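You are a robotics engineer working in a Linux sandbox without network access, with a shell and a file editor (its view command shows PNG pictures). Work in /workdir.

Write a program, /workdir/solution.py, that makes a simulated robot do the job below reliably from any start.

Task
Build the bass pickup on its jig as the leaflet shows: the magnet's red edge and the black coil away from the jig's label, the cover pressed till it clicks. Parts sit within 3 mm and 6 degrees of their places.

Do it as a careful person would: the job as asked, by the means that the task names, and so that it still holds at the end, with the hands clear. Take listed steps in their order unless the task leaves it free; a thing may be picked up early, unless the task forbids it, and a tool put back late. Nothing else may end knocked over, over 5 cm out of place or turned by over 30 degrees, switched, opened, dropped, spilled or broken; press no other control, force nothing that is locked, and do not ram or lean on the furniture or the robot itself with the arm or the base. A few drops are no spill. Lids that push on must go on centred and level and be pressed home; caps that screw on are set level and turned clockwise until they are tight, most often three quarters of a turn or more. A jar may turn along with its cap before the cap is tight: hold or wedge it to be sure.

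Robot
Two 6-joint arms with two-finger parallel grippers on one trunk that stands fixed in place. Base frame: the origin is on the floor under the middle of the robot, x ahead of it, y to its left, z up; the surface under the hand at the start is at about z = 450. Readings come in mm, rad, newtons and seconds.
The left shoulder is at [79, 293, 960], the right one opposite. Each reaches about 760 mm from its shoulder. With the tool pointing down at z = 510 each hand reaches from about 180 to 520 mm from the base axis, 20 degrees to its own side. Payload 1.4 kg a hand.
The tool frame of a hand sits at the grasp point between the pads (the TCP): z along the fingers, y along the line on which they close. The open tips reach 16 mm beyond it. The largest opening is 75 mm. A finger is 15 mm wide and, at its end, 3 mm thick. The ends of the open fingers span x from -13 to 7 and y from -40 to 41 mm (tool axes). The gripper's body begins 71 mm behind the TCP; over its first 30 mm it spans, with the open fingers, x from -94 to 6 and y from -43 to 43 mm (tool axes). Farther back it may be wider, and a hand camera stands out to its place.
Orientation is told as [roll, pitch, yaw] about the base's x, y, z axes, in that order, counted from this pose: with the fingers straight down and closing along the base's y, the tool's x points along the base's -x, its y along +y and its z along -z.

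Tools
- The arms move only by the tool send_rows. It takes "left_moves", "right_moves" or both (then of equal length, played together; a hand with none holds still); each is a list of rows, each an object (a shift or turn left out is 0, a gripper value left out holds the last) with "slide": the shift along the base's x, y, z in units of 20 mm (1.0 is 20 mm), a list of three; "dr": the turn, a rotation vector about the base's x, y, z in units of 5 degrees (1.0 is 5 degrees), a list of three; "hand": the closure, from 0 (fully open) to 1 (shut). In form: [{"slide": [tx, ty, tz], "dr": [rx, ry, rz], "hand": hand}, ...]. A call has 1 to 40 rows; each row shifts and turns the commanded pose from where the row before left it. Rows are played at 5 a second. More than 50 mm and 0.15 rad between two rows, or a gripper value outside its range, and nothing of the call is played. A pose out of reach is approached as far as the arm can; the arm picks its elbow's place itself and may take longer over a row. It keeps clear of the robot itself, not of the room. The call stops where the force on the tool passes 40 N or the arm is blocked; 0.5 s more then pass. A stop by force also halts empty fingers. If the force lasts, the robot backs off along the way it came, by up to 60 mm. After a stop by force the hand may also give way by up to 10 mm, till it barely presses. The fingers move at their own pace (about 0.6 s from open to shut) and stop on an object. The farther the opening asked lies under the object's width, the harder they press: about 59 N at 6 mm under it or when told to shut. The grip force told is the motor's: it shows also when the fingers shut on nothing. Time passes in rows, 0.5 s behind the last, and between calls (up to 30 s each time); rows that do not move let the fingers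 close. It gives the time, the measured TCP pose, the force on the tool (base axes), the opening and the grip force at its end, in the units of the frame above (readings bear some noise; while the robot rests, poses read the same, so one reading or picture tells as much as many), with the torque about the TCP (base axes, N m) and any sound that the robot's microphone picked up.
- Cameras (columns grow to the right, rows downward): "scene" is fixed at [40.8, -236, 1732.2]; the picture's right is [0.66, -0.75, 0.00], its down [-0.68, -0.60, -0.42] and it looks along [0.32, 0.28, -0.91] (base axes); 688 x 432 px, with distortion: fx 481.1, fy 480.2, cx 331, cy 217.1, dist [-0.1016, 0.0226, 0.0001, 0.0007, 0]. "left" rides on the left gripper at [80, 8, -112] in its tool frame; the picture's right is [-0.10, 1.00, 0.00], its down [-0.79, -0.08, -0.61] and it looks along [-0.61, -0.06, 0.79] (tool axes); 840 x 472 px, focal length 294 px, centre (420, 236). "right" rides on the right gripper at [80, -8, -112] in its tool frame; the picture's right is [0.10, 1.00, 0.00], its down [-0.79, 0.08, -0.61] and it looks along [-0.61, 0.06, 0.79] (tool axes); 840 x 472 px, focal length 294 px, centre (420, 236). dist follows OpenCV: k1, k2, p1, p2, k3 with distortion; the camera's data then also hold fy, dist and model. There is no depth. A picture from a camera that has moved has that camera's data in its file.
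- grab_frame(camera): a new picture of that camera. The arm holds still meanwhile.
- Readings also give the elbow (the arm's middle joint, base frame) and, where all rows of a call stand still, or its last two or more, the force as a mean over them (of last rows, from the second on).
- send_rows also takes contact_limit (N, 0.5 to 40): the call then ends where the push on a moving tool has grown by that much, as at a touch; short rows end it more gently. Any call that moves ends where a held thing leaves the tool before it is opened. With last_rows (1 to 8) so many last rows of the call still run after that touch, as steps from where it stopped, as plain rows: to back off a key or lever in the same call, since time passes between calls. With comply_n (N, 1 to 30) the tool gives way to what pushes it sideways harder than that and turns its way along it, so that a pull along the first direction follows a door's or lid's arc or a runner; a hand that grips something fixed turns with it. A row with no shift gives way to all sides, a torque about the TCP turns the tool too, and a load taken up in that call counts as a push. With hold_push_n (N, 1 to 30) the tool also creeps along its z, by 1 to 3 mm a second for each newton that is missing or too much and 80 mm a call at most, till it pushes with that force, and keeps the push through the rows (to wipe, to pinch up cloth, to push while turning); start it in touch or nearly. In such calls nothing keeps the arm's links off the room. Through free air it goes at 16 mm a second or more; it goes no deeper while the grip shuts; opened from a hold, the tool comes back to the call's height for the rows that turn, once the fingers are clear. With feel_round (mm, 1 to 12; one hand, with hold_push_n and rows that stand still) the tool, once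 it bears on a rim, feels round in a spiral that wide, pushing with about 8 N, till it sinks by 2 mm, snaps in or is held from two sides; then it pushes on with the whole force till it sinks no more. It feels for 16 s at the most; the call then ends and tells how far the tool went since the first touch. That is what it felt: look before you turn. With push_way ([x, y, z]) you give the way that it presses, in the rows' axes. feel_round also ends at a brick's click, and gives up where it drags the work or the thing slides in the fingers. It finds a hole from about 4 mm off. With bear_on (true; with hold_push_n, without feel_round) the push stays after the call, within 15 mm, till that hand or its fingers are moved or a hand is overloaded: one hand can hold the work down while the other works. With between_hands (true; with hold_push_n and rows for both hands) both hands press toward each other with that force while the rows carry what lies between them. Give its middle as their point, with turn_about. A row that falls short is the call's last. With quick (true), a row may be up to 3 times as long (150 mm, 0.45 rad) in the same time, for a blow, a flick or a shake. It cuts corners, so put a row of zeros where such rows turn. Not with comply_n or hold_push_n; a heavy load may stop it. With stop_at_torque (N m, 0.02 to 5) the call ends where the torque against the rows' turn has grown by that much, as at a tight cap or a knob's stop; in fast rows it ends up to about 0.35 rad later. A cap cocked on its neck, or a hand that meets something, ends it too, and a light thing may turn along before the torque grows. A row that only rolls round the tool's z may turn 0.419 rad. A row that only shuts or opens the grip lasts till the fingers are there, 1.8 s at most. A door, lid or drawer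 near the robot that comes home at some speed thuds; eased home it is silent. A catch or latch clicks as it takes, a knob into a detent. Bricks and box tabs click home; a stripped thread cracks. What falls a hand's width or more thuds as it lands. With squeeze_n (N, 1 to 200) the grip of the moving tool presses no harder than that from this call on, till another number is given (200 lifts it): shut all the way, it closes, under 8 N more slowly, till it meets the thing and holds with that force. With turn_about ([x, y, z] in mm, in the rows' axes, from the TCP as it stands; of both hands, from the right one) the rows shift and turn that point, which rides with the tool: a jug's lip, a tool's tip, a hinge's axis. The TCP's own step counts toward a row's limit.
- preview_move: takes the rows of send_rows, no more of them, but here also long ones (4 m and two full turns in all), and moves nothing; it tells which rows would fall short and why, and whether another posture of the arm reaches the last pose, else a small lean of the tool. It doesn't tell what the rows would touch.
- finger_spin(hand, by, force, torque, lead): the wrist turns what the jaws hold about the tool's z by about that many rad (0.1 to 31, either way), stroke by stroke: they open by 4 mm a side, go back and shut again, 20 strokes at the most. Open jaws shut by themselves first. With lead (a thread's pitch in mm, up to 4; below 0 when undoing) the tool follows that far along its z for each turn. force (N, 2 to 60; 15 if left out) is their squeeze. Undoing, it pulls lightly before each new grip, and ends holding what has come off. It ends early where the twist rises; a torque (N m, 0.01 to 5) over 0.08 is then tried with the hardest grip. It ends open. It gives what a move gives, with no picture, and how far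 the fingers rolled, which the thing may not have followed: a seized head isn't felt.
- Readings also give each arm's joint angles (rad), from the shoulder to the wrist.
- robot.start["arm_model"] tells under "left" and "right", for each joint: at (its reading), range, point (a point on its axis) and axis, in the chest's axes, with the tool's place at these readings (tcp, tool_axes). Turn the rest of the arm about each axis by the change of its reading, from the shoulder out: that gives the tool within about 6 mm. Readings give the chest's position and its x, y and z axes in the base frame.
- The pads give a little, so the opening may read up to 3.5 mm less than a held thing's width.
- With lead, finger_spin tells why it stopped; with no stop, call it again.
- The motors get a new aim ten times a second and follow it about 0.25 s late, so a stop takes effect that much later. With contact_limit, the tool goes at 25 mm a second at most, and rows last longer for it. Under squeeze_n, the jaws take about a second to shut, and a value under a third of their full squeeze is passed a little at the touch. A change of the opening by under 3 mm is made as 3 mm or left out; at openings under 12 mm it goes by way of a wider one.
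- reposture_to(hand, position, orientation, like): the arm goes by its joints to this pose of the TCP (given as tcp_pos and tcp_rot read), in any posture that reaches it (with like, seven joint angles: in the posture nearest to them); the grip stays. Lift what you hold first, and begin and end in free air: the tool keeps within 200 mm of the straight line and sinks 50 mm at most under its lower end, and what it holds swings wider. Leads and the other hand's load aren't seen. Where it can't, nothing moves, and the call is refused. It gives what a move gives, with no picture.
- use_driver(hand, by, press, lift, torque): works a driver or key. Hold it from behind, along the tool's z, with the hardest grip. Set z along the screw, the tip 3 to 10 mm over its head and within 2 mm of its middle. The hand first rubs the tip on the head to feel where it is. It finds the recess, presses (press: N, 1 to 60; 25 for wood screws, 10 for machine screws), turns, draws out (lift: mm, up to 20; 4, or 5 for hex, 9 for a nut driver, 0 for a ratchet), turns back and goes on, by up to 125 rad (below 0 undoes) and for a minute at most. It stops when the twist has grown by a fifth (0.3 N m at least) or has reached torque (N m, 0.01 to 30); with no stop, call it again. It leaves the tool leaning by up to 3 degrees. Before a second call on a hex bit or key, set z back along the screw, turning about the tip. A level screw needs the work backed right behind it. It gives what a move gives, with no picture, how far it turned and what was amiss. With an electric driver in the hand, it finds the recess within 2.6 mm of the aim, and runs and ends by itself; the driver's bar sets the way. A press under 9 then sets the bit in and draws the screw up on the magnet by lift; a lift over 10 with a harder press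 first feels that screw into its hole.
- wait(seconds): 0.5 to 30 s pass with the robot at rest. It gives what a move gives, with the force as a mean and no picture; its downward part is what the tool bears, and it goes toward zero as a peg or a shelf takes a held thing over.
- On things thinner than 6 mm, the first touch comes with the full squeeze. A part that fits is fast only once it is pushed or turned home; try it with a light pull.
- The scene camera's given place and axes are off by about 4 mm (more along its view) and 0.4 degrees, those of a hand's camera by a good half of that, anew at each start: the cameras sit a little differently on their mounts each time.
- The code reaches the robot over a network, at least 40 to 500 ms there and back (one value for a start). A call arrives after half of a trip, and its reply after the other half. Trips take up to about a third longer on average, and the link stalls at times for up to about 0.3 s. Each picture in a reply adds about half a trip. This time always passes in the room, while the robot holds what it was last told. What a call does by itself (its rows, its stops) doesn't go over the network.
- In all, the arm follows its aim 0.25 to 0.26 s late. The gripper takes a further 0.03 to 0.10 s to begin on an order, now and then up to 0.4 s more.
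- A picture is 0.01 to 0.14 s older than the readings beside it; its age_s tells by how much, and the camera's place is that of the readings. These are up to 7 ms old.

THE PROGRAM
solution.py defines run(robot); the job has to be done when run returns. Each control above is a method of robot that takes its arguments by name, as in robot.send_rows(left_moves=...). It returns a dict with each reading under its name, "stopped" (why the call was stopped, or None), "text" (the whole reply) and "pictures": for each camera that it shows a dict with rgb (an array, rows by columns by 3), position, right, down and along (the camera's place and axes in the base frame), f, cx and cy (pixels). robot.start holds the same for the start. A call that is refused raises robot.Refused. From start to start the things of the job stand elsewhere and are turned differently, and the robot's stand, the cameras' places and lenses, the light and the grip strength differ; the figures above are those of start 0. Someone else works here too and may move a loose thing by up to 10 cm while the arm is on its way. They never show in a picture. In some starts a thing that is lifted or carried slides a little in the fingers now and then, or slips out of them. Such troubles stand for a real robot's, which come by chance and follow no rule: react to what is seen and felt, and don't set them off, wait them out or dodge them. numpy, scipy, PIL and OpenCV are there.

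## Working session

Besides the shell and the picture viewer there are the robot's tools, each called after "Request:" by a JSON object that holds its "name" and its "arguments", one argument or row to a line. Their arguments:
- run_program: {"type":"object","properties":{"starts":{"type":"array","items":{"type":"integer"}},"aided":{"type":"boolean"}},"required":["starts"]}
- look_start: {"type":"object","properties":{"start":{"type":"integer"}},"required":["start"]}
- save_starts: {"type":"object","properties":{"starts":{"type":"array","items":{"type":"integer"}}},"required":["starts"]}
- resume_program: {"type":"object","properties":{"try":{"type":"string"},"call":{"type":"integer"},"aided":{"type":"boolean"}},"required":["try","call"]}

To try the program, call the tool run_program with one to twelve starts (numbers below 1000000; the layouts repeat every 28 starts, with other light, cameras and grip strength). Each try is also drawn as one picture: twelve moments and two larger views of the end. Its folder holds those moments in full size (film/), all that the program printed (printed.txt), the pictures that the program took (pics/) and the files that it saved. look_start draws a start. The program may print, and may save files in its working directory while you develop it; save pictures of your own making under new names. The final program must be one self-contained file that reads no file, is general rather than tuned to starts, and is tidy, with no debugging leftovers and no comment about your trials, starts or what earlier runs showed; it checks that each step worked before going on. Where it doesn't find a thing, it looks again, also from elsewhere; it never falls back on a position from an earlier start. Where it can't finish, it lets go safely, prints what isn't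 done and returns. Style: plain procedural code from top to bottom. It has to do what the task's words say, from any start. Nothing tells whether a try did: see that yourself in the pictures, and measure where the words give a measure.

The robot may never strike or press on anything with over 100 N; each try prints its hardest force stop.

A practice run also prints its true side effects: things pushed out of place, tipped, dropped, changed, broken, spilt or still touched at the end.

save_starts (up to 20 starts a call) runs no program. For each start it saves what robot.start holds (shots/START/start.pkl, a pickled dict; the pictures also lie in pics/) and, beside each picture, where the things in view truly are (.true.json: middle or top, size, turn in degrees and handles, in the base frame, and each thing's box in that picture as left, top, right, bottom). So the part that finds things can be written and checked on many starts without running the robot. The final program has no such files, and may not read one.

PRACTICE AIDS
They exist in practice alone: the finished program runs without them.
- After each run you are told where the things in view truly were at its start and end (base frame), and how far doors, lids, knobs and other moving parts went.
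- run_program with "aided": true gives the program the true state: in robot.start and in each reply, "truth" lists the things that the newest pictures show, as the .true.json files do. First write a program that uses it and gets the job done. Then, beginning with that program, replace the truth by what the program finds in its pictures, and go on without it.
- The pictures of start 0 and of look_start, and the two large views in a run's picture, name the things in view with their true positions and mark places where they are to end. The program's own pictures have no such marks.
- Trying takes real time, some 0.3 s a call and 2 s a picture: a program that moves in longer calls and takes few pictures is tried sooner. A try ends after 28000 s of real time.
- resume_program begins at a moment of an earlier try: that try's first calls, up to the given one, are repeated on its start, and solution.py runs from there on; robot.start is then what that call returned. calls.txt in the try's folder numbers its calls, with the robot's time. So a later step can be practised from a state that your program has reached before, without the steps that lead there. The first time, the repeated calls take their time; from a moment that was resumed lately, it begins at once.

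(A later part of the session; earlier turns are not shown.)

```bash
cd /workdir && cat src/a_head.py src/b_arm.py src/c_shapes.py
```

```text
"""Builds the bass pickup on its jig, guided by the two hand cameras.

Lengths are in mm, angles in rad, poses are 4x4 matrices in the base frame.
A part's own frame lies in the middle of its underside, x along its length.
"""
import cv2
import numpy as np
from scipy import fft
from scipy.linalg import block_diag
from scipy.spatial.transform import Rotation

inv = np.linalg.inv
norm = np.linalg.norm
rad = np.radians
RNG = np.random.default_rng(0)
UP = np.array([0.0, 0.0, 1.0])
BENCH_Z = 740.0
SIDE = {"left": 1, "right": -1}

JOB = {}      # the robot, its last reply and the progress of the work
ARMS = {}     # per hand: command, readings and calibration
THINGS = {}   # per name: shape and pose of all that has been found


# ---------------------------------------------------------------- geometry

def shift(x=0.0, y=0.0, z=0.0):
    pose = np.eye(4)
    pose[:3, 3] = x, y, z
    return pose


def spin(axis, angle):
    """Rotation about the x (0), y (1) or z (2) axis; angle may be an array."""
    pose = np.tile(np.eye(4), np.shape(angle) + (1, 1))
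    i, j = (axis + 1) % 3, (axis + 2) % 3
    pose[..., i, i] = pose[..., j, j] = np.cos(angle)
    pose[..., j, i] = np.sin(angle)
    pose[..., i, j] = -np.sin(angle)
    return pose


def twist_pose(twist):
    """Pose (or poses) from a shift and a rotation vector."""
    twist = np.asarray(twist, float)
    pose = np.tile(np.eye(4), twist.shape[:-1] + (1, 1))
    pose[..., :3, :3] = Rotation.from_rotvec(twist[..., 3:]).as_matrix()
    pose[..., :3, 3] = twist[..., :3]
    return pose


def pose_twist(pose):
    return np.r_[pose[:3, 3], Rotation.from_matrix(pose[:3, :3]).as_rotvec()]


def carry(pose, points):
    return np.asarray(points, float) @ pose[:3, :3].T + pose[:3, 3]


def heading(pose):
    return np.arctan2(pose[1, 0], pose[0, 0])


def on_bench(x, y, yaw=0.0, height=0.0):
    return shift(x, y, BENCH_Z + height) @ spin(2, yaw)


def spread(mm, degrees):
    """Covariance of a pose from its standard deviations (one or three each)."""
    return np.diag(np.r_[np.ones(3) * mm, rad(np.ones(3) * degrees)] ** 2)


# ---------------------------------------------------------------- the arms

SHOULDER_OUT, UPPER_ARM, FOREARM, WRIST_LINK = 20.0, 264.0, (245.0, 60.0), 74.0
WRIST_TO_TCP = np.array([44.0, 0.0, 166.3])
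JOINT_LOW = np.array([-2.58, -1.535, 0.035, -1.535, 0.035, -2.059])
JOINT_HIGH = np.array([2.58, 2.059, 3.054, 1.535, 3.106, 2.059])
POINTING_DOWN = np.diag([-1.0, 1.0, -1.0, 1.0])
FULL_OPENING = 75.0

FRICTION = rad([0.4, 1.6, 0.9, 1.25, 1.05, 0.85])    # how far a moving joint trails its command
DROOP = rad([0.0, 0.25, 0.1, 0.0, 0.0, 0.0])         # middle of that band
BACKLASH = rad([0.065, 0.0, 0.0, 0.0, 0.065, 0.03])  # reading minus link, by the side that is driven
FLEX = np.array([0.12, 0.04, 0.04, 0.04, 0.05, 0.05])
GRAVITY_SIDE = np.array([0.35, 0.0, 0.0, 0.0, 0.35, 0.35])


# An arm's errors: six each of joint offsets, sag under load, camera mount and root.
USUAL_ERRORS = np.r_[np.zeros(6), rad([0, 0.06, 0.03, 0.45, 0.75, 0]), np.zeros(6), 0, 0, -1.5, 0, rad(-0.7), 0]
ERROR_SPREAD = np.r_[rad([2, 1, 1, 2.5, 2, 2]), rad([0.001, 0.06, 0.12, 0.3, 0.4, 0.001]),
                     2.2, 2.2, 2.8, rad([0.3, 0.3, 0.3]), 3, 2, 3, rad([0.25, 0.5, 0.001])]


def arm_root(hand, as_read=False):
    return ARMS[hand]["root"] @ twist_pose(ARMS[hand]["errors"][18:] * (not as_read))


def arm_chain(hand, q, as_read=False):
    """Tool pose at joint angles q, with a point on each joint's axis and the axis."""
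    side = SIDE[hand]
    links = ((arm_root(hand, as_read), 2, q[0]),
             (shift(SHOULDER_OUT), 1, q[1]),
             (shift(z=UPPER_ARM), 1, q[2] - np.pi / 2),
             (shift(FOREARM[0], 0, FOREARM[1]), 1, q[3]),
             (shift(WRIST_LINK), 2, side * (q[4] - np.pi / 2)),
             (np.eye(4), 0, q[5]))
    pose, points, axes = np.eye(4), [], []
    for link, axis, angle in links:
        pose = pose @ link @ spin(axis, angle)
        points.append(pose[:3, 3])
        axes.append(pose[:3, axis])
    axes[4] = axes[4] * side
    return pose @ spin(1, np.pi / 2) @ shift(*WRIST_TO_TCP), np.array(points), np.array(axes)


def tool_at(hand, q, as_read=False):
    return arm_chain(hand, q, as_read)[0]


def joints_for(hand, pose, as_read=False):
    """Joint angles for one tool pose or a stack of them; NaN where out of reach."""
    pose = inv(arm_root(hand, as_read)) @ pose
    turn = pose[..., :3, :3]
    wrist = pose[..., :3, 3] - turn @ WRIST_TO_TCP
    swing = np.arctan2(wrist[..., 1], wrist[..., 0])
    local = spin(2, -swing)[..., :3, :3] @ turn
    sideways = np.arcsin(np.clip(local[..., 1, 2], -1, 1))
    pitch = np.arctan2(-local[..., 2, 2], local[..., 0, 2])
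    rest = (spin(2, -sideways) @ spin(1, -pitch))[..., :3, :3] @ local
    roll = np.arctan2(rest[..., 2, 1], rest[..., 1, 1])
    out = np.hypot(wrist[..., 0], wrist[..., 1]) - SHOULDER_OUT - WRIST_LINK * np.cos(pitch)
    up = wrist[..., 2] + WRIST_LINK * np.sin(pitch)
    span = np.hypot(out, up)
    cosine = (UPPER_ARM ** 2 + span ** 2 - norm(FOREARM) ** 2) / (2 * UPPER_ARM * span)
    shoulder = np.arctan2(out, up) - np.arccos(np.where(abs(cosine) <= 1, cosine, np.nan))
    forearm = np.arctan2(FOREARM[1], FOREARM[0]) - np.arctan2(
        up - UPPER_ARM * np.cos(shoulder), out - UPPER_ARM * np.sin(shoulder))
    return np.stack([swing, shoulder, forearm - shoulder + np.pi / 2, pitch - forearm,
                     np.pi / 2 + SIDE[hand] * sideways, roll], -1)


def joint_room(q):
    """Angle left to the nearest joint limit or to the stretched elbow; -1 out of reach."""
    room = np.minimum(q - JOINT_LOW, JOINT_HIGH - q).min(-1)
    return np.nan_to_num(np.minimum(room, (q[..., 2] - 0.45) / 2), nan=-1.0)


def gravity_load(hand, q):
    """Weight moment on each joint, in N m."""
    pose, points, axes = arm_chain(hand, q)
    masses = ((1, 1.4, (points[1] + points[2]) / 2), (2, 1.0, (points[2] + points[3]) / 2),
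              (3, 0.45, points[4]), (5, 0.8, carry(pose, [-35, 0, -100])))
    load = np.zeros(6)
    for joint, mass, centre in masses:
        moment = np.cross(centre - points[:joint + 1], -0.00981 * mass * UP)
        load[:joint + 1] += (moment * axes[:joint + 1]).sum(1)
    return load


def joint_error(hand, q):
    """True joint angles less those that are read, as far as calibrated."""
    errors = ARMS[hand]["errors"]
    return errors[:6] + errors[6:12] * gravity_load(hand, q)


def read_pose(reply, hand):
    pose = shift(*reply[hand + "_tcp_pos"])
    pose[:3, :3] = Rotation.from_euler("xyz", reply[hand + "_tcp_rot"]).as_matrix()
    return pose @ POINTING_DOWN


def take_readings(reply):
    """Stores each arm's joint angles, freed of the give between motor and link."""
    JOB["reply"] = reply
    for hand, arm in ARMS.items():
        q = joints_for(hand, read_pose(reply, hand), True)
        lead = arm["command"] - q
        arm["q"] = q - BACKLASH * np.tanh(lead / (0.1 * FRICTION)) - FLEX * lead
        arm["opening"] = reply[hand + "_opening"]


def true_joints(hand):
    return ARMS[hand]["q"] + joint_error(hand, ARMS[hand]["q"])


def tool_pose(hand):
    return tool_at(hand, true_joints(hand))


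def set_up(robot):
    JOB.clear()
    THINGS.clear()
    JOB.update(robot=robot, sightings=[], views=[], sounds="")
    start = robot.start
    for hand in SIDE:
        points = np.array(start["arm_model"][hand]["point"]) + start["chest position"]
        ARMS[hand] = {"root": shift(points[0, 0], points[0, 1], points[1, 2]), "errors": USUAL_ERRORS,
                      "friction": FRICTION.copy(), "pulse": np.array([1.9, 1.6, 1.6, 1.35, 1.5, 1.4])}
        ARMS[hand]["command"] = joints_for(hand, read_pose(start, hand), True)
        ARMS[hand]["mount"] = inv(read_pose(start, hand)) @ camera_pose(start["pictures"][hand])
    take_readings(start)


# ---------------------------------------------------------------- motion

def row_between(first, second):
    turn = Rotation.from_matrix(second[:3, :3] @ first[:3, :3].T).as_rotvec(degrees=True)
    return {"slide": ((second[:3, 3] - first[:3, 3]) / 20).tolist(), "dr": (turn / 5).tolist()}


def row_size(row):
    """A row's length as a share of the longest that is played."""
    return max(norm(row["slide"]) * 20 / 49, rad(norm(row["dr"]) * 5) / 0.147)


def play(hand, commands, opening=None, **options):
    """Sends a list of joint commands, one row each or as many as it takes."""
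    arm = ARMS[hand]
    steps, last = [], arm["command"]
    for command in commands:
        command = np.clip(command, JOINT_LOW + 0.01, JOINT_HIGH - 0.01)
        command[2] = max(command[2], 0.36)
        count = 1 + int(1.1 * row_size(row_between(tool_at(hand, last), tool_at(hand, command))))
        steps += list(np.linspace(last, command, count + 1)[1:])
        last = command
    for first in range(0, len(steps), 40):
        chunk = steps[first:first + 40]
        poses = [tool_at(hand, q, True) for q in [arm["command"]] + chunk]
        rows = [row_between(a, b) for a, b in zip(poses, poses[1:])]
        if opening is not None:
            rows[0]["hand"] = float(np.clip(1 - opening / FULL_OPENING, 0, 1))
        reply = JOB["robot"].send_rows(**{hand + "_moves": rows}, **options)
        arm["command"] = chunk[-1]
        take_readings(reply)


def resting_command(hand, q):
    """The command under which the joints stay at q without creeping."""
    return q - DROOP + GRAVITY_SIDE * ARMS[hand]["friction"]


def follow(hand, path, opening=None, relax=True):
    """Moves along true joint angles, leading each joint by its friction."""
    arm = ARMS[hand]
    path = np.array([arm["q"]] + [q - joint_error(hand, q) for q in path])
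    leads = np.clip(np.diff(path, axis=0) * len(path) / rad(0.3), -1, 1) * arm["friction"]
    commands = [path[0] - DROOP + 0.9 * leads[0]] + list(path[1:] - DROOP + leads)
    if relax:
        commands += [commands[-1]] * 2 + [resting_command(hand, path[-1])]
    play(hand, commands, opening)


def swing_to(hand, pose, opening=None):
    """Moves through free air, evenly in the joints."""
    here, there = true_joints(hand), joints_for(hand, pose)
    count = 1 + int(max(1.4 * row_size(row_between(tool_at(hand, here), pose)), abs(there - here).max() / 0.12))
    follow(hand, np.linspace(here, there, count + 1)[1:], opening)


def hand_pose(x, y, z, yaw, lean):
    """Tool pose whose camera looks toward yaw, the hand leaning back by lean."""
    return shift(x, y, z) @ spin(2, yaw) @ spin(1, -lean) @ POINTING_DOWN


def camera_pose(picture):
    axes = np.array([picture["right"], picture["down"], picture["along"]]).T
    pose = shift(*picture["position"])
    pose[:3, :3] = Rotation.from_matrix(axes).as_matrix()
    return pose


# ---------------------------------------------------------------- shapes
# Edges are rows of a point and a direction, boxes rows of two corners,
# posts rows of x, y, foot, top and radius.

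def line(start, end, step=3.0):
    start, end = np.array(start, float), np.array(end, float)
    count = max(2, int(norm(end - start) / step))
    share = (np.arange(count)[:, None] + 1) / (count + 1)
    return np.hstack([start + share * (end - start), np.tile((end - start) / norm(end - start), (count, 1))])


def arc(x, y, z, radius, first=0.0, last=2 * np.pi, step=2.2):
    count = max(2, int(radius * (last - first) / step + 2.5))
    angle = first + (np.arange(count) + 0.5) / count * (last - first)
    c, s = np.cos(angle), np.sin(angle)
    return np.c_[x + radius * c, y + radius * s, np.full(count, z), -s, c, np.zeros(count)]


def outline(half_x, half_y, z, corner=0.0, x=0.0, y=0.0):
    a, b = half_x - corner, half_y - corner
    edges = [line((x - a, y + s * half_y, z), (x + a, y + s * half_y, z)) for s in (-1, 1)]
    edges += [line((x + s * half_x, y - b, z), (x + s * half_x, y + b, z), 2.0) for s in (-1, 1)]
    if corner > 2:
        edges += [arc(x + i * a, y + j * b, z, corner, k * np.pi / 2, (k + 1) * np.pi / 2)
                  for k, (i, j) in enumerate(((1, 1), (-1, 1), (-1, -1), (1, -1)))]
    return np.vstack(edges)


def block_edges(half_x, half_y, foot, top, x=0.0, y=0.0):
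    uprights = [line((x + i * half_x, y + j * half_y, foot), (x + i * half_x, y + j * half_y, top))
                for i in (-1, 1) for j in (-1, 1) if top - foot > 5]
    return np.vstack([outline(half_x, half_y, z, 0, x, y) for z in (foot, top)] + uprights)


def box(half_x, half_y, foot, top, x=0.0, y=0.0):
    return [x - half_x, y - half_y, foot, x + half_x, y + half_y, top]


def shape_of(edges, boxes, posts=()):
    boxes = np.array(boxes, float)
    return {"edges": np.vstack(edges), "boxes": boxes, "posts": list(posts),
            "size": boxes[:, 3:].max(0)}


POLE_RADIUS, POLE_HEIGHT = 4.8, 25.0
POLE_HOLES = (-28.5, -9.5, 9.5, 28.5)
BOTH = (-1, 1)
NO_EDGES = np.zeros((0, 6))

SHAPES = {
    "jig": shape_of(
        [block_edges(85, 45, 0, 15)] + [arc(i * 76.5, j * 36.5, 16, 3.4) for i in BOTH for j in BOTH],
        [box(85, 45, 0, 15)], [(i * 57, 0, 15, 23, 2) for i in BOTH]),
    "plate": shape_of(
        [block_edges(50, 28, 0, 2.5)] + [block_edges(7, 13, 0, 2.5, x=i * 57) for i in BOTH]
        + [arc(i * 57, 0, 2.5, 2.4) for i in BOTH] + [block_edges(44, 3, 2.5, 10.5, y=j * 21) for j in BOTH],
        [box(50.1, 28, 0, 2.6), box(64, 13, 0, 2.6)] + [box(44, 3, 2.5, 10.5, y=j * 21) for j in BOTH],
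        [(i * 40, j * 12, 3.5, 16, 2) for i in BOTH for j in BOTH]),
    "magnet": shape_of([block_edges(36, 6.5, 0, 8), line((-36, 2, 8), (36, 2, 8))], [box(36, 6.5, 0, 8)]),
    "coil": shape_of(
        [outline(45, 11.5, z, 6.5) for z in (0, 12)] + [arc(x, 0, 12, 4.9) for x in POLE_HOLES]
        + [arc(i * 40, 0, 12, 2.2) for i in BOTH],
        [box(45, 5, 0, 12), box(38.5, 11.5, 0, 12), box(43, 9.5, 0, 12)]),
    "pole": shape_of([NO_EDGES], [box(POLE_RADIUS, POLE_RADIUS, 0, POLE_HEIGHT)],
                     [(0, 0, 0, POLE_HEIGHT, POLE_RADIUS)]),
    "cover": shape_of(
        [outline(50, 28, z, 2) for z in (0, 23)] + [arc(x, j * 12, 23, 5.5) for x in POLE_HOLES for j in BOTH],
        [box(50, 28, 0, 23)]),
    "ring": shape_of(
        [outline(66, 37, z, 4) for z in (0, 11)] + [block_edges(50.5, 28.5, 0, 11)]
        + [arc(i * 57, 0, 11, 2.5) for i in BOTH],
        [box(7.75, 37, 0, 11, x=i * 58.25) for i in BOTH] + [box(66, 4.25, 0, 11, y=j * 32.75) for j in BOTH]),
    "rack": shape_of(
        [outline(68, 34, 12), outline(80, 34, 0)] + [line((i * 80, -34, 4), (i * 80, 34, 4)) for i in BOTH]
        + [arc(x, j * 20, 12, 5.1) for x in (-54, -18, 18, 54) for j in BOTH],
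        [box(68, 34, 0, 12), box(80, 34, 0, 4)]),
    "rest": shape_of(
        [block_edges(5, 30, 0, 8, x=i * 30) for i in BOTH] + [outline(25, 6, 4)],
        [box(5, 30, 0, 8, x=i * 30) for i in BOTH] + [box(26, 6, 0, 4)]),
}
```

```bash
cd /workdir && cat src/d_vision.py
```

```text
# ---------------------------------------------------------------- pictures

FINGER_TIP = 16.0
FINGER_PROFILE = np.array([   # along the tool's z: front edge, back edge, thickness
    [15.9, 5.7, -4.5, 2.9], [0.0, 6.0, -18.6, 5.5], [-14.0, 6.0, -33.0, 8.3],
    [-30.0, 6.5, -50.0, 14.5], [-48.0, 6.5, -90.0, 22.0], [-66.0, 6.5, -94.0, 24.0]])
VIEW_SPREAD = rad([0.07, 0.08, 0.1, 0.12, 0.12, 0.12])


def camera_mount(hand):
    return ARMS[hand]["mount"] @ twist_pose(ARMS[hand]["errors"][12:18])


def place_view(view):
    hand = view["hand"]
    view["joints"] = view["q"] + joint_error(hand, view["q"]) + view["bias"]
    view["tool"] = tool_at(hand, view["joints"])
    view["pose"] = view["tool"] @ camera_mount(hand)


def make_view(hand, picture):
    """A picture with the camera's pose and a mask of the pixels that the gripper leaves free."""
    arm = ARMS[hand]
    view = {"hand": hand, "q": arm["q"], "bias": np.zeros(6), "opening": arm["opening"], "f": picture["f"],
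            "centre": np.array([picture["cx"], picture["cy"]]) - 0.5, "rgb": picture["rgb"],
            "image": picture["rgb"].astype(np.float32), "maps": {}}
    place_view(view)
    z, front, back, thickness = FINGER_PROFILE.T
    hulls = [[(x, j * y, depth) for x, y, depth in ((8, 26, -66), (7, 43, -71), (-40, 45, -90), (30, 22, -110))
              for j in BOTH]]
    hulls += [[(x[k], j * (view["opening"] / 2 + out * thickness[k]), z[k])
               for k in (n, n + 1) for x in (front, back) for out in (0, 1)]
              for n in range(len(z) - 1) for j in BOTH]
    covered = np.zeros(view["rgb"].shape[:2], np.uint8)
    for hull in hulls:
        pixels = project(view, carry(view["tool"], hull))
        cv2.fillConvexPoly(covered, cv2.convexHull(np.round(pixels).astype(np.int32)), 1)
    view["free"] = cv2.dilate(covered, np.ones((9, 9))) == 0
    view["free"][[0, 1, -2, -1]] = view["free"][:, [0, 1, -2, -1]] = False
    return view


def project(view, points):
    local = (points - view["pose"][:3, 3]) @ view["pose"][:3, :3]
    return local[..., :2] / np.maximum(local[..., 2:], 1.0) * view["f"] + view["centre"]


def sample(image, pixels, *more):
    """Nearest pixels of an image; those outside give its border."""
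    columns = np.clip(pixels[..., 0] + 0.5, 0, image.shape[1] - 1).astype(int)
    rows = np.clip(pixels[..., 1] + 0.5, 0, image.shape[0] - 1).astype(int)
    return image[(rows, columns) + more]


def behind_boxes(points, eye, boxes, margin):
    """Which points are hidden from the eye by boxes that are grown by the margin."""
    way = 1 / (eye - points + 1e-9)[:, None]
    first = (boxes[:, :3] - margin - points[:, None]) * way
    second = (boxes[:, 3:] + margin - points[:, None]) * way
    enter, leave = np.minimum(first, second).max(2), np.maximum(first, second).min(2)
    return (leave > np.maximum(enter, 0)).any(1)


def facing_edges(shape, eye):
    """The shape's edges and the contours of its posts, as seen from a point of its frame."""
    edges = [shape["edges"]]
    for x, y, foot, top, radius in shape["posts"]:
        toward = np.arctan2(eye[1] - y, eye[0] - x)
        wide = np.arccos(min(radius / np.hypot(eye[0] - x, eye[1] - y), 1))
        for angle in (toward - wide, toward + wide):
            spot = x + radius * np.cos(angle), y + radius * np.sin(angle)
            edges.append(line(spot + (foot + 1,), spot + (top - 1,), 1.5))
        if radius == POLE_RADIUS:
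            for z, inward, open_end in ((foot, 1, eye[2] < foot), (top, -1, eye[2] > top)):
                edges.append(arc(x, y, z, radius - 0.9) if open_end else
                             arc(x, y, z + 0.6 * inward, radius - 0.2, toward - wide, toward + wide))
            return np.vstack(edges)
    edges = np.vstack(edges)
    return edges[~behind_boxes(edges[:, :3], eye, shape["boxes"], -0.03)]


def in_sight(view, points, but=None):
    """Which points are in the picture and hidden by nothing that is known."""
    clear = sample(view["free"], project(view, points))
    for thing in THINGS.values():
        if thing is not but and clear.any():
            inward = inv(thing["pose"])
            clear[clear] = ~behind_boxes(carry(inward, points[clear]), carry(inward, view["pose"][:3, 3]),
                                         thing["shape"]["boxes"], 0.3)
    return clear


def visible_edges(view, thing):
    edges = facing_edges(thing["shape"], carry(inv(thing["pose"]), view["pose"][:3, 3]))
    return edges[in_sight(view, carry(thing["pose"], edges[:, :3]), thing)]


def edge_geometry(view, pose, edges):
    """Pixels and normals of edge points, and how far they move across for a twist of the pose."""
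    relative = inv(view["pose"]) @ pose
    points, ways = carry(relative, edges[:, :3]), edges[:, 3:] @ relative[:3, :3].T
    rays = points[:, :2] / points[:, 2:]
    along = ways[:, :2] - rays * ways[:, 2:]
    normals = along[:, ::-1] * [-1, 1] / (norm(along, axis=1)[:, None] + 1e-9)
    slope = np.c_[normals, -(normals * rays).sum(1)] * view["f"] / points[:, 2:] @ relative[:3, :3]
    return rays * view["f"] + view["centre"], normals, np.c_[slope, np.cross(edges[:, :3], slope)]


def nearest_edges(image, pixels, normals, reach):
    """Distance along each normal to the picture's edge, and the edge's contrast."""
    steps = np.arange(-reach - 1.5, reach + 1.6, 0.5)
    spots = pixels[:, None] + steps[:, None] * normals[:, None]
    profile = 0
    for aside in (-1, 0, 1):
        at = (spots + aside * normals[:, None, ::-1] * [1, -1]).astype(np.float32)
        profile = profile + cv2.remap(image, at[..., 0], at[..., 1], cv2.INTER_CUBIC) / 3
    change = norm((profile[:, 4:] - profile[:, :-4]).reshape(len(pixels), len(steps) - 4, -1), axis=2)
    before, middle, after = change[:, :-2], change[:, 1:-1], change[:, 2:]
    peaks = np.where((middle >= after) & (middle > before), middle, 0)
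    best = (np.sqrt(peaks) * np.exp(-(steps[3:-3] / reach) ** 2)).argmax(1)
    a, b, c = (part[np.arange(len(pixels)), best] for part in (before, middle, after))
    fine = 0.25 * np.clip((a - c) / (a - 2 * b + c - 1e-9), -1, 1)
    return steps[3:-3][best] + fine, peaks[np.arange(len(pixels)), best]


def edge_equations(view, pose, edges, reach):
    """Linear equations that would bring the edges onto those of the picture."""
    pixels, normals, slopes = edge_geometry(view, pose, edges)
    offsets, contrast = nearest_edges(view["image"], pixels, normals, reach)
    return slopes, offsets, contrast ** 2 / (contrast ** 2 + 20 ** 2)


def normal_equations(equations, twist, reach):
    slopes, offsets, weights = equations
    scale = max(0.45, reach / 3.5)
    weights = weights / (1 + ((offsets - slopes @ twist) / scale) ** 2) ** 2 / (3 * scale) ** 2
    return (slopes.T * weights) @ slopes, slopes.T @ (weights * offsets)


def camera_twists(view, pose):
    """How a thing at this pose seems to move with each joint, the camera's mount and the arm's root."""
    inward = inv(pose)
    _, points, axes = arm_chain(view["hand"], view["joints"])
    points, axes = carry(inward, points), axes @ inward[:3, :3].T
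    twists = [np.c_[np.cross(points, axes), axes]]
    for frame in (inward @ view["pose"], inward @ arm_root(view["hand"])):
        turn = frame[:3, :3].T
        twists.append(np.r_[np.c_[turn, 0 * turn], np.c_[np.cross(frame[:3, 3], turn), turn]])
    return [-twist.T for twist in twists]


def finger_edges(opening):
    """The contours of the open fingers' ends that the camera sees, in the tool frame."""
    z, front, back, thickness = FINGER_PROFILE[:3].T
    edges = []
    for j in BOTH:
        inner, outer = j * opening / 2, j * (opening / 2 + thickness)
        edges += [line((front[k], outer[k], z[k]), (front[k + 1], outer[k + 1], z[k + 1]), 1.5) for k in (0, 1)]
        edges.append(line((front[0], inner, z[0]), (front[0], outer[0], z[0]), 0.3))
        edges.append(line((back[0], inner, z[0]), (back[1], inner, z[1]), 1.5))
    return np.vstack(edges)


def adjust(views, things, reaches, calibrate=False, looseness=1.0):
    """Fits the poses of things and views, and if asked both arms' errors, to the pictures' edges."""
    for reach in reaches:
        arms = list(ARMS.values())
        known = [np.diag((ERROR_SPREAD * (1 if calibrate else 1e-4)) ** -2.0) for _ in arms]
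        known += [np.diag((VIEW_SPREAD * looseness) ** -2.0) for _ in views]
        known += [inv(thing["spread"]) for thing in things]
        away = np.concatenate([(arm["errors"] - USUAL_ERRORS) * calibrate for arm in arms]
                              + [view["bias"] for view in views]
                              + [pose_twist(inv(thing["prior"]) @ thing["pose"]) for thing in things])
        pairs = []
        for v, view in enumerate(views):
            errors = 24 * list(ARMS).index(view["hand"]) + np.arange(24)
            load = gravity_load(view["hand"], view["q"])
            if calibrate and view["opening"] > 60:
                pairs.append((edge_equations(view, view["tool"], finger_edges(view["opening"]), reach + 2),
                              errors[12:18], camera_twists(view, view["tool"])[1]))
            for t, thing in enumerate(things):
                edges = visible_edges(view, thing)
                if len(edges) > 12:
                    joints, mount, root = camera_twists(view, thing["pose"])
                    columns = np.r_[errors, 48 + 6 * v + np.arange(6), 48 + 6 * (len(views) + t) + np.arange(6)]
                    pairs.append((edge_equations(view, thing["pose"], edges, reach), columns,
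                                  np.hstack([joints, joints * load, mount, root, joints, np.eye(6)])))
        prior, step = block_diag(*known), 0 * away
        for _ in range(4):
            matrix, vector = prior.copy(), -prior @ away
            for equations, columns, chain in pairs:
                part, pull = normal_equations(equations, chain @ step[columns], reach)
                matrix[np.ix_(columns, columns)] += chain.T @ part @ chain
                vector[columns] += chain.T @ pull
            step = np.linalg.solve(matrix, vector)
        for arm, change in zip(arms, step[:48].reshape(2, 24)):
            arm["errors"] = arm["errors"] + change * calibrate
        changes = step[48:].reshape(-1, 6)
        for view, change in zip(views, changes):
            view["bias"] = view["bias"] + change
            place_view(view)
        for thing, change in zip(things, changes[len(views):]):
            thing["pose"] = thing["pose"] @ twist_pose(change)


def edge_map(view, blur):
    """How near each pixel lies to an edge of each of eight directions, from 0 to 255."""
    maps = view["maps"]
    if 0 not in maps:
        logs = cv2.GaussianBlur(np.log(view["image"] + 25), (0, 0), 0.8)
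        across, down = cv2.Sobel(logs, -1, 1, 0, scale=0.125), cv2.Sobel(logs, -1, 0, 1, scale=0.125)
        a, b = (across ** 2 - down ** 2).sum(2), 2 * (across * down).sum(2)
        slope, angle = np.sqrt(np.hypot(a, b)), np.arctan2(b, a) / 2
        rows, columns = np.indices(slope.shape, np.float32)
        beside = [cv2.remap(slope, columns + s * np.cos(angle), rows + s * np.sin(angle), cv2.INTER_LINEAR)
                  for s in (-1, 1, -3, 3)]
        ridge = view["free"] & (slope >= np.maximum(*beside[:2]))
        power = np.maximum(slope - np.minimum(*beside[2:]), 0)[ridge] ** 2
        strength = power / (power + 0.02 ** 2)
        apart = abs((angle[ridge, None] / np.pi * 8 - np.arange(8) + 4) % 8 - 4)
        maps[0] = np.zeros(slope.shape + (8,), np.uint8)
        maps[0][ridge] = 255 * strength[:, None] * np.clip(1.6 - 1.25 * apart, 0, 1)
    if blur not in maps:
        smooth = cv2.GaussianBlur(maps[0].astype(np.float32), (0, 0), blur) * (2.5 * blur)
        maps[blur] = np.minimum(smooth, 255).astype(np.uint8)
    return maps[blur]


def edge_support(view, poses, edges, blur):
    """For each of many poses, the picture's support for each edge point, from 0 to 1."""
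    relative = inv(view["pose"]) @ poses
    turns = relative[:, :3, :3].transpose(0, 2, 1)
    points, ways = edges[:, :3] @ turns + relative[:, None, :3, 3], edges[:, 3:] @ turns
    rays = points[..., :2] / points[..., 2:]
    along = ways[..., :2] - rays * ways[..., 2:]
    bins = np.round(np.arctan2(along[..., 0], -along[..., 1]) / np.pi * 8).astype(int) % 8
    return sample(edge_map(view, blur), rays * view["f"] + view["centre"], bins) / 255


def search(views, thing, covariance, blurs=(5, 2.5, 1.2), count=2500, keep=40):
    """Random search for the thing's pose. Gives the best twist and the share of edges it explains."""
    seen = [(view, visible_edges(view, thing)) for view in views]
    seen = [(view, edges[::1 + len(edges) * len(seen) // 300]) for view, edges in seen if len(edges) > 12]
    if not seen:
        return np.zeros(6), 0.0
    slopes = np.vstack([edge_geometry(view, thing["pose"], edges)[2] for view, edges in seen])
    stiffness = inv(covariance)
    twists = RNG.normal(size=(count, 6)) @ np.linalg.cholesky(covariance).T
    twists[0] = 0
    for blur in np.repeat(blurs, 3):
        poses = thing["pose"] @ twist_pose(twists)
        scores = np.hstack([edge_support(view, poses, edges, blur) for view, edges in seen]).mean(1)
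        order = np.argsort(0.003 * (twists @ stiffness * twists).sum(1) - scores)[:keep]
        best = twists[order]
        scatter = np.linalg.cholesky(inv(slopes.T @ slopes / len(slopes) * 4 / blur ** 2 + 6 * stiffness))
        twists = np.vstack([best, np.repeat(best, 15, 0) + RNG.normal(size=(15 * len(best), 6)) @ scatter.T])
    return best[0], scores[order[0]]


def align_view(view, thing, looseness):
    """Corrects the view's pose by a search for a thing whose place is known."""
    joints = camera_twists(view, thing["pose"])[0]
    twist, score = search([view], thing, (joints * (VIEW_SPREAD * looseness) ** 2) @ joints.T)
    if score > 0.35:
        view["bias"] = view["bias"] + np.linalg.solve(joints, twist)
        place_view(view)
```

```bash
cd /workdir && cat src/e_find.py; cat dev/lib.py; cat tmp/main.py
```

```text
# ---------------------------------------------------------------- finding things

CELL = 2.0
GRID = np.stack(np.meshgrid(np.arange(150, 726, CELL), np.arange(-340, 428, CELL), [BENCH_Z],
                            indexing="ij"), -1)[:, :, 0]
ON_BENCH = spread([10, 10, 0.2], [0.1, 0.1, 10])
PROPPED = spread(10, 10)

CREAM, BLACK, WOOD, RED = (0.55, 0.5, 0.3), (-0.9, -0.9, -0.85), (0.4, 0.15, -0.25), (0.3, -1.0, -1.0)
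COIL_HOLES = [(4, 4, x, 0, BLACK) for x in POLE_HOLES]
LOOKS = {   # kind of shape, heights of the face that is looked for, its patches (half sizes, middle, tone)
    "rack": ("rack", (12,), [(76, 34, 0, 0, WOOD)]
             + [(4, 4, x, j * 20, BLACK) for x in (-54, -18, 18, 54) for j in BOTH]),
    "cover": ("cover", (23,), [(50, 28, 0, 0, BLACK)]),
    "ring": ("ring", (11,), [(66, 37, 0, 0, CREAM), (50, 28, 0, 0, (0, 0, 0))]),
    "cream coil": ("coil", (12,), [(44, 11, 0, 0, CREAM)] + COIL_HOLES),
    "black coil": ("coil", (12,), [(44, 11, 0, 0, BLACK)]),
    "magnet": ("magnet", (8,), [(36, 6.5, 0, 0, BLACK), (36, 2.5, 0, 4.5, RED)]),
    "plate": ("plate", (11, 15, 19), [(44, 3, 0, j * 21, WOOD) for j in BOTH]),
    "rest": ("rest", (7,), [(5, 30, i * 30, 0, WOOD) for i in BOTH] + [(25, 6, 0, 0, WOOD)]),
}


def add_thing(name, kind, pose, uncertainty=ON_BENCH):
    THINGS[name] = {"name": name, "kind": kind, "shape": SHAPES[kind], "pose": pose, "prior": pose,
                    "spread": uncertainty}
    return THINGS[name]


def tones(view):
    """The picture's colours as logarithms, counted from the colour of the bench."""
    if "tones" not in view:
        pixels = project(view, GRID[40:220:4, 60:320:4].reshape(-1, 3))
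        logs = np.log(cv2.GaussianBlur(view["image"], (0, 0), 0.7) + 10)
        seen = sample(logs, pixels)[sample(view["free"], pixels)]
        view["tones"] = logs - np.median(seen if len(seen) else logs.reshape(-1, 3), axis=0)
    return view["tones"]


def blueness(view):
    return np.clip((tones(view)[..., 2] - tones(view)[..., 0] - 0.3) / 0.25, 0, 1)


def find_jig(views):
    """Finds the blue jig and calibrates both arms on its outline."""
    votes, looks = 0, 1
    for view in views:
        pixels = project(view, GRID + 15 * UP)
        votes = votes + sample(blueness(view) * view["free"], pixels)
        looks = looks + sample(view["free"], pixels)
    count, labels, stats, _ = cv2.connectedComponentsWithStats((votes / looks > 0.4).astype(np.uint8))
    if count < 2 or stats[1:, 4].max() * CELL ** 2 < 7000:
        return False
    spots = GRID[labels == 1 + stats[1:, 4].argmax()][:, :2]
    long_way = np.linalg.eigh(np.cov(spots.T))[1][:, 1]
    pose = on_bench(*spots.mean(0), np.arctan2(long_way[1], long_way[0]))
    jig = add_thing("jig", "jig", pose, spread([30, 30, 0.1], [0.05, 0.05, 10]))
    jig["shape"] = shape_of([outline(85, 45, 13)], [box(1, 1, 0, 1)])
    images = [view["image"] for view in views]
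    for view in views:
        view["image"] = 100 * cv2.GaussianBlur(blueness(view), (0, 0), 1.5)
    adjust(views, [jig], (50, 50, 35, 25, 15, 10), calibrate=True)
    for view, image in zip(views, images):
        view["image"] = image
    jig["shape"] = SHAPES["jig"]
    for looseness in (8, 3):
        for view in views:
            align_view(view, jig, looseness)
        adjust(views, [jig], (3, 2.5, 2), calibrate=True, looseness=looseness / 2)
    return True


def footprint(thing, margin, cells=GRID):
    """Which cells lie under the thing."""
    local = carry(inv(thing["pose"]), cells + (thing["pose"][2, 3] - BENCH_Z) * UP)[..., None, :2]
    boxes = thing["shape"]["boxes"]
    return ((local > boxes[:, :2] - margin) & (local < boxes[:, 3:5] + margin)).all(-1).any(-1)


def from_above(view, image, height):
    """An image of the view, laid onto the cells at this height over the bench."""
    lens = np.array([[view["f"], 0, view["centre"][0]], [0, view["f"], view["centre"][1]], [0, 0, 1]])
    cells = np.c_[[0, CELL, 0, 0], [CELL, 0, 0, 0], np.r_[GRID[0, 0] + height * UP, 1]]
    return cv2.warpPerspective(image, lens @ inv(view["pose"])[:3] @ cells, GRID.shape[1::-1],
                               flags=cv2.INTER_LINEAR | cv2.WARP_INVERSE_MAP)


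def view_weights(view, height):
    """How much the view tells about each cell: the nearer the more, and nothing where it is hidden."""
    x, y, z = view["pose"][:3, 3]
    away = (GRID[:, :1, 0] - x) ** 2 + (GRID[:1, :, 1] - y) ** 2 + (z - BENCH_Z) ** 2
    ahead = (GRID - view["pose"][:3, 3]) @ view["pose"][:3, 2] > 0
    return (from_above(view, view["free"].astype(np.uint8), height) * ahead * (200 ** 2 / away) ** 2).astype(np.float32)


def bench_mosaic(views, height):
    """The tones at this height over the bench, counted from those of the surroundings."""
    total, weights = 0, 1e-6
    for view in views:
        weight = view_weights(view, height)[..., None]
        total, weights = total + weight * from_above(view, tones(view), height), weights + weight
    mosaic = total / weights
    bench = cv2.medianBlur(np.clip(mosaic * 200 + 128, 0, 255).astype(np.uint8), 101)
    return ((mosaic - (bench - 128.0) / 200) * (weights > 0.005)).astype(np.float32)


def likely_places(mosaic, patches):
    """The places and turns at which the patches match the mosaic best, with their scores."""
    half = np.abs(np.array([patch[:4] for patch in patches])).reshape(-1, 2, 2).sum(1).max(0) + 7
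    cells = int(norm(half) / CELL) + 1
    offsets = CELL * np.stack(np.mgrid[-cells:cells + 1, -cells:cells + 1], -1)
    colour_only = 0.75 * (patches[0][4] == WOOD)
    mosaic = mosaic - colour_only * mosaic.mean(2, keepdims=True)
    size = mosaic.shape[:2]
    spectrum = fft.rfft2(np.roll(np.dstack([mosaic, (mosaic ** 2).sum(2)]), (cells, cells), (0, 1)).transpose(2, 0, 1))
    best, turns = np.zeros(size), np.zeros(size)
    for turn in rad(np.arange(0, 360 if patches[-1][4] == RED else 180, 5)):
        local = offsets @ spin(2, turn)[:2, :2]
        template = np.zeros((4,) + local.shape[:2], np.float32)
        for half_x, half_y, x, y, tone in patches:
            share = np.clip(([half_x, half_y] - abs(local - [x, y])) / CELL + 0.5, 0, 1).prod(2)
            template[:3] += share * (np.reshape(tone, (3, 1, 1)) - template[:3])
        template -= colour_only * template[:3].mean(0)
        template[3] = (abs(local) < half).all(2)
        product = spectrum * fft.rfft2(template, size).conj()
        match, energy, own = fft.irfft2(product[:3].sum(0)), fft.irfft2(product[3]), (template[:3] ** 2).sum()
        score = match / np.sqrt(own * (np.maximum(energy, 0) + 0.15 * own))
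        turns[score > best] = turn
        best = np.maximum(best, score)
    peaks = np.argwhere((best == cv2.dilate(best, np.ones((11, 11)))) & (best > 0.35))
    return [(best[i, j], *GRID[i, j, :2], turns[i, j]) for i, j in peaks]


def best_views(views, thing, count):
    """The views that show most of the thing, and from nearest."""
    worth = [len(visible_edges(view, thing)) / norm(view["pose"][:3, 3] - thing["pose"][:3, 3]) ** 2
             for view in views]
    return [views[k] for k in np.argsort(worth)[::-1][:count] if worth[k] > 0]


def find_part(name, views):
    """Looks for a large thing by its colours, then checks and refines it by its edges."""
    kind, heights, patches = LOOKS[name]
    THINGS.pop(name, None)
    taken = np.any([footprint(thing, 3) for thing in THINGS.values() if thing["kind"] != "pole"], axis=0)
    places = [place + (height - heights[0],) for height in heights
              for place in likely_places(bench_mosaic(views, height) * ~taken[..., None], patches)]
    results = []
    for match, x, y, turn, lift in sorted(places, reverse=True)[:4]:
        for uncertainty, range_, cost in ((ON_BENCH, spread([3, 3, 0.2], [0.1, 0.1, 3]), 0.0),
                                          (PROPPED, spread([3, 3, 4], [4, 4, 3]), 0.06)):
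            if match > max(places)[0] - 0.15:
                thing = add_thing(name, kind, on_bench(x, y, turn, lift * (cost > 0)), uncertainty)
                twist, score = search(best_views(views, thing, 5), thing, range_, (3, 1.5), 1200)
                results.append((score + 0.5 * match - cost, score, thing["pose"] @ twist_pose(twist), uncertainty))
                del THINGS[name]
    if not results or max(result[1] for result in results) < 0.48:
        return False
    _, score, pose, uncertainty = max(results, key=lambda result: result[0])
    thing = add_thing(name, kind, pose, uncertainty)
    thing["score"] = score, max(places)[0], sorted(places)[-2:][0][0]
    return True


STANDING = spread([5, 5, 0.3], [0.2, 0.2, 0.01])
FALLEN = spread(4, [10, 10, 0.01])


def stray_edges(view):
    """How dense the edges lie that no known thing accounts for."""
    edges = edge_map(view, 0).max(2) / np.float32(255)
    known = np.zeros(edges.shape, np.uint8)
    for thing in THINGS.values():
        points = visible_edges(view, thing)
        for start, end in zip(*(project(view, carry(thing["pose"], points[:, :3] + s * 2 * points[:, 3:])) for s in BOTH)):
            cv2.line(known, start.round().astype(int).tolist(), end.round().astype(int).tolist(), 1, 4)
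    return cv2.GaussianBlur(edges * (edges > 0.4) * (known == 0), (0, 0), 3)


def support_height(x, y):
    """The top of whatever known thing lies at this spot, counted from the bench."""
    height = 0.0
    for thing in THINGS.values():
        local = carry(inv(thing["pose"]), [x, y, thing["pose"][2, 3]])
        for corners in thing["shape"]["boxes"]:
            if (local[:2] > corners[:2]).all() and (local[:2] < corners[3:5]).all():
                height = max(height, thing["pose"][2, 3] + corners[5] - BENCH_Z)
    return height


def fit_pole(views, x, y, fallen):
    """The best standing or fallen pole near a spot: its score, pose and uncertainty."""
    floor = support_height(x, y)
    poses = [on_bench(x, y, 0, floor)]
    if fallen:
        poses = [on_bench(x, y, turn, floor + POLE_RADIUS + 12.5 * np.sin(slope)) @ spin(1, np.pi / 2 - slope)
                 @ shift(z=-12.5) for turn in rad(np.arange(0, 360, 20)) for slope in rad([0, 22]) if slope or turn < 3]
    pole = {"shape": SHAPES["pole"], "pose": poses[0]}
    views = best_views(views, pole, 7)
    if fallen:
        rough = [search(views, dict(pole, pose=pose), spread([3, 3, 3], 1), (2.5,), 40, 4)[1] for pose in poses]
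        pole["pose"] = poses[int(np.argmax(rough))]
    for share in (0.6, 0.25):
        twist, score = search(views, pole, (FALLEN if fallen else STANDING) * share ** 2, (2.5, 1.2), 200, 12)
        pole["pose"] = pole["pose"] @ twist_pose(twist)
    middle = carry(pole["pose"], [0, 0, 12.5])
    colours = np.reshape([sample(tones(view), project(view, middle)) for view in views], (-1, 3))
    if len(views) < 2 or np.median(colours) < -0.7 or np.median(np.ptp(colours, axis=1)) > 0.3:
        score = 0.0
    return score - 0.08 * fallen, pole["pose"], FALLEN if fallen else STANDING


def pole_spots(views):
    """Spots where many views agree on stray edges, the likeliest first, with whether they are low."""
    strays = [np.minimum(stray_edges(view), 0.15) for view in views]
    spots = []
    for height in (23, 7):
        weights = [np.sqrt(view_weights(view, height)) for view in views]
        votes = sum(weight * from_above(view, stray, height)
                    for view, stray, weight in zip(views, strays, weights)) / (sum(weights) + 0.3)
        votes = cv2.GaussianBlur(votes, (0, 0), 1)
        votes -= cv2.morphologyEx(votes, cv2.MORPH_OPEN, np.ones((15, 15)))
        for thing in THINGS.values():
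            if thing["kind"] not in ("rack", "rest"):
                votes[footprint(thing, 2)] = 0
        peaks = np.argwhere((votes == cv2.dilate(votes, np.ones((7, 7)))) & (votes > 0.025))
        spots += [(votes[i, j], *GRID[i, j, :2], height < 15) for i, j in peaks]
        JOB["votes", height] = votes
    return sorted(spots, reverse=True)


def standing_spots(views, cells):
    """Among the cells, those where the views show a standing pole best."""
    edges = facing_edges(SHAPES["pole"], np.array([150, 0, 200]))[::2]
    floors = np.zeros(GRID.shape[:2])
    if "rack" in THINGS:
        floors[footprint(THINGS["rack"], 0)] = 4
    spots = GRID[cells] + floors[cells][:, None] * UP
    total, weights = np.zeros(len(spots)), np.full(len(spots), 0.3)
    for view in views:
        weight = np.sqrt(view_weights(view, 15))[cells]
        seen = weight > 0.15
        toward = view["pose"][:3, 3] - spots[seen]
        poses = spin(2, np.arctan2(toward[:, 1], toward[:, 0]))
        poses[:, :3, 3] = spots[seen]
        total[seen] += weight[seen] * edge_support(view, poses, edges, 1.5).mean(1)
        weights[seen] += weight[seen]
    votes = np.zeros(GRID.shape[:2])
    votes[cells] = total / weights
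    JOB['sv']=votes
    peaks = np.argwhere((votes == cv2.dilate(votes, np.ones((9, 9)))) & (votes > 0.1))
    return sorted([(votes[i, j], *GRID[i, j, :2]) for i, j in peaks], reverse=True)
# dev: loads src parts into one namespace
import glob,pickle,sys,time,os
def load_src(ns,upto='z'):
    for f in sorted(glob.glob('/workdir/src/*.py')):
        if os.path.basename(f)[0]<=upto: exec(compile(open(f).read(),f,'exec'),ns)
load_src(globals())
np.set_printoptions(precision=2,suppress=True,linewidth=170)
class FakeRobot: pass
def load_survey(run):
    out,st,cams=pickle.load(open(f'/workdir/runs/{run}/survey.pkl','rb'))
    r=FakeRobot();r.start=dict(st,pictures=cams);set_up(r)
    for o in out: o['pic']['rgb']=cv2.imdecode(o['pic']['rgb'],1)
    return out
def survey_views(run):
    out=load_survey(run);V=[]
    for o in out:
        a=ARMS[o['hand']];a['q']=o['q'];a['opening']=o['opening']
        v=make_view(o['hand'],o['pic']);v['tag']=o['tag'];V.append(v)
    return V
def truth(start):
    import json
    T=[]
    for f in glob.glob(f'/workdir/shots/{start%28}/**/*.true.json',recursive=True):
        d=json.load(open(f));d=d if isinstance(d,list) else d['things']
        for t in d:
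            if not any(t['name']==u['name'] and t['centre']==u['centre'] for u in T): T.append(t)
    return T
def overlay(view,things=None,sc=1,crop=None,mask=True,r=1):
    im=view['rgb'][...,::-1].copy();o=np.zeros(2)
    if mask:
        e=cv2.morphologyEx(view['free'].astype(np.uint8),cv2.MORPH_GRADIENT,np.ones((2,2)));im[e>0]=(0,255,0)
    if crop is not None:
        o=np.clip(np.array(crop[:2])-np.array(crop[2:])/2,0,np.array(im.shape[1::-1])-crop[2:]).astype(int);im=im[o[1]:o[1]+crop[3],o[0]:o[0]+crop[2]]
    im=cv2.resize(im,None,fx=sc,fy=sc,interpolation=cv2.INTER_CUBIC if sc>=1 else cv2.INTER_AREA)
    for t in (THINGS.values() if things is None else things):
        e=visible_edges(view,t)
        for p in project(view,carry(t['pose'],e[:,:3])): cv2.circle(im,tuple((((p-o+.5)*sc-.5)*16).astype(int).tolist()),int(12*r),(255,0,255),-1,cv2.LINE_AA,4)
    return im
def montage(ims,nc,out='/workdir/tmp/a.png'):
    ims=list(ims)
    while len(ims)%nc: ims.append(ims[0]*0)
    cv2.imwrite(out,np.vstack([np.hstack(ims[i:i+nc]) for i in range(0,len(ims),nc)]))
def calibrated(run,tag='cal'):
    V=survey_views(run);T,E,B=pickle.load(open(f'/workdir/tmp/{tag}_{run}.pkl','rb'))
    for n,t in T.items(): t['shape']=SHAPES[t['kind']];THINGS[n]=t
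    for h in SIDE: ARMS[h]['errors']=E[h]
    for v,b in zip(V,B): v['bias']=b;place_view(v)
    return V
def save_cal(run,V,tag='cal'): pickle.dump((dict(THINGS),{h:ARMS[h]['errors'] for h in SIDE},[v['bias'] for v in V]),open(f'/workdir/tmp/{tag}_{run}.pkl','wb'))
def ortho_img(V,pose,hx,hy,z,res=.33,grid=10):
    G=np.stack(np.meshgrid(np.arange(-hx,hx,res),np.arange(hy,-hy,-res),[z],indexing='xy'),-1)[:,:,0];G=carry(pose,G)
    A=0;W=1e-9
    for v in V:
        p=project(v,G).astype(np.float32);w=sample(v['free'],p)*(200/norm(G-v['pose'][:3,3],axis=2))**6
        A=A+w[...,None]*cv2.remap(tones(v),p[...,0],p[...,1],1);W=W+w
    im=np.clip(np.exp(A/W[...,None])*135-10,0,255).astype(np.uint8)[...,::-1].copy()
    for x in np.arange(-200,201,grid):
        for y in np.arange(-200,201,grid): cv2.circle(im,(int((x+hx)/res),int((hy-y)/res)),1 if x or y else 3,(255,0,255),-1)
    return im
TN={'base plate':'plate','bar magnet':'magnet','black coil':'black coil','cream coil':'cream coil','mounting ring':'ring','pickup cover':'cover'}
def centre(t): return carry(t['pose'],[0,0,{'plate':9.5}.get(t['kind'],t['shape']['size'][2]/2)])
def tilt(t): return np.degrees(np.arccos(t['pose'][2,2]))
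def truth_frame(run):
    TT=truth(int(run.split('start')[1]));T={TN[t['name']]:t for t in TT if t['name'] in TN and TN[t['name']] in THINGS}
    B=np.array([centre(THINGS[n])[:2] for n in T]);A=np.array([T[n]['centre'][:2] for n in T])
    a,b=A-A.mean(0),B-B.mean(0);th=np.arctan2((a[:,0]*b[:,1]-a[:,1]*b[:,0]).sum(),(a*b).sum())
    G=shift(*B.mean(0))@spin(2,th)@shift(*-A.mean(0))
    return G,[dict(t,centre=carry(G,t['centre'])) for t in TT]
import pickle
SURVEY = ((260, 270, 880, 0, -8), (260, 80, 880, 0, -8), (380, 90, 880, 0, -3), (380, 290, 880, 0, -5),
          (500, 290, 870, 0, 0), (530, 110, 870, -10, 15), (560, 230, 860, -90, 5), (420, 130, 910, -90, 0),
          (290, 130, 880, -80, 10), (430, 150, 870, 55, 0))
def run(robot):
    set_up(robot); out=[]
    def grab(hand,tag):
        r=robot.grab_frame(camera=hand);p=dict(r['pictures'][hand]);p['rgb']=cv2.imencode('.png',p['rgb'])[1]
        out.append(dict(hand=hand,tag=tag,pic=p,q=ARMS[hand]['q'],cmd=ARMS[hand]['command'],opening=ARMS[hand]['opening'],reply={k:v for k,v in JOB['reply'].items() if k not in('pictures','truth')},truth=r.get('truth')))
    for h in SIDE: swing_to(h,hand_pose(260,SIDE[h]*420,970,0,0))
    for h,s in SIDE.items():
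        for k,(x,y,z,yaw,lean) in enumerate(SURVEY):
            T=hand_pose(x,s*y,z,rad(s*yaw),rad(lean))
            if joint_room(joints_for(h,T))<.03: print('noreach',k);continue
            swing_to(h,T,75 if k==0 else 0)
            q=joints_for(h,T)
            if abs(ARMS[h]['q']-q).max()>.02: print(h,k,np.degrees(ARMS[h]['q']-q).round(1),[l for l in JOB['reply']['text'].split('\n') if not l.startswith(('left_','right_','chest','time'))])
            grab(h,k)
        for k,(x,y,z,yaw,lean) in enumerate(((430,60,850,-90,10),(420,30,840,-80,30),(420,40,850,-20,20),(400,40,880,40,15))):
            T=hand_pose(x,s*y,z,rad(s*yaw),rad(lean))
            if joint_room(joints_for(h,T))<.03: print('noreach j',k);continue
            swing_to(h,T,0);grab(h,10+k)
        swing_to(h,hand_pose(260,s*420,970,0,0))
    pickle.dump((out,{k:v for k,v in robot.start.items() if k not in('pictures','truth')},{h:{k:v for k,v in robot.start['pictures'][h].items() if k!='rgb'} for h in SIDE}),open('survey.pkl','wb'))
```

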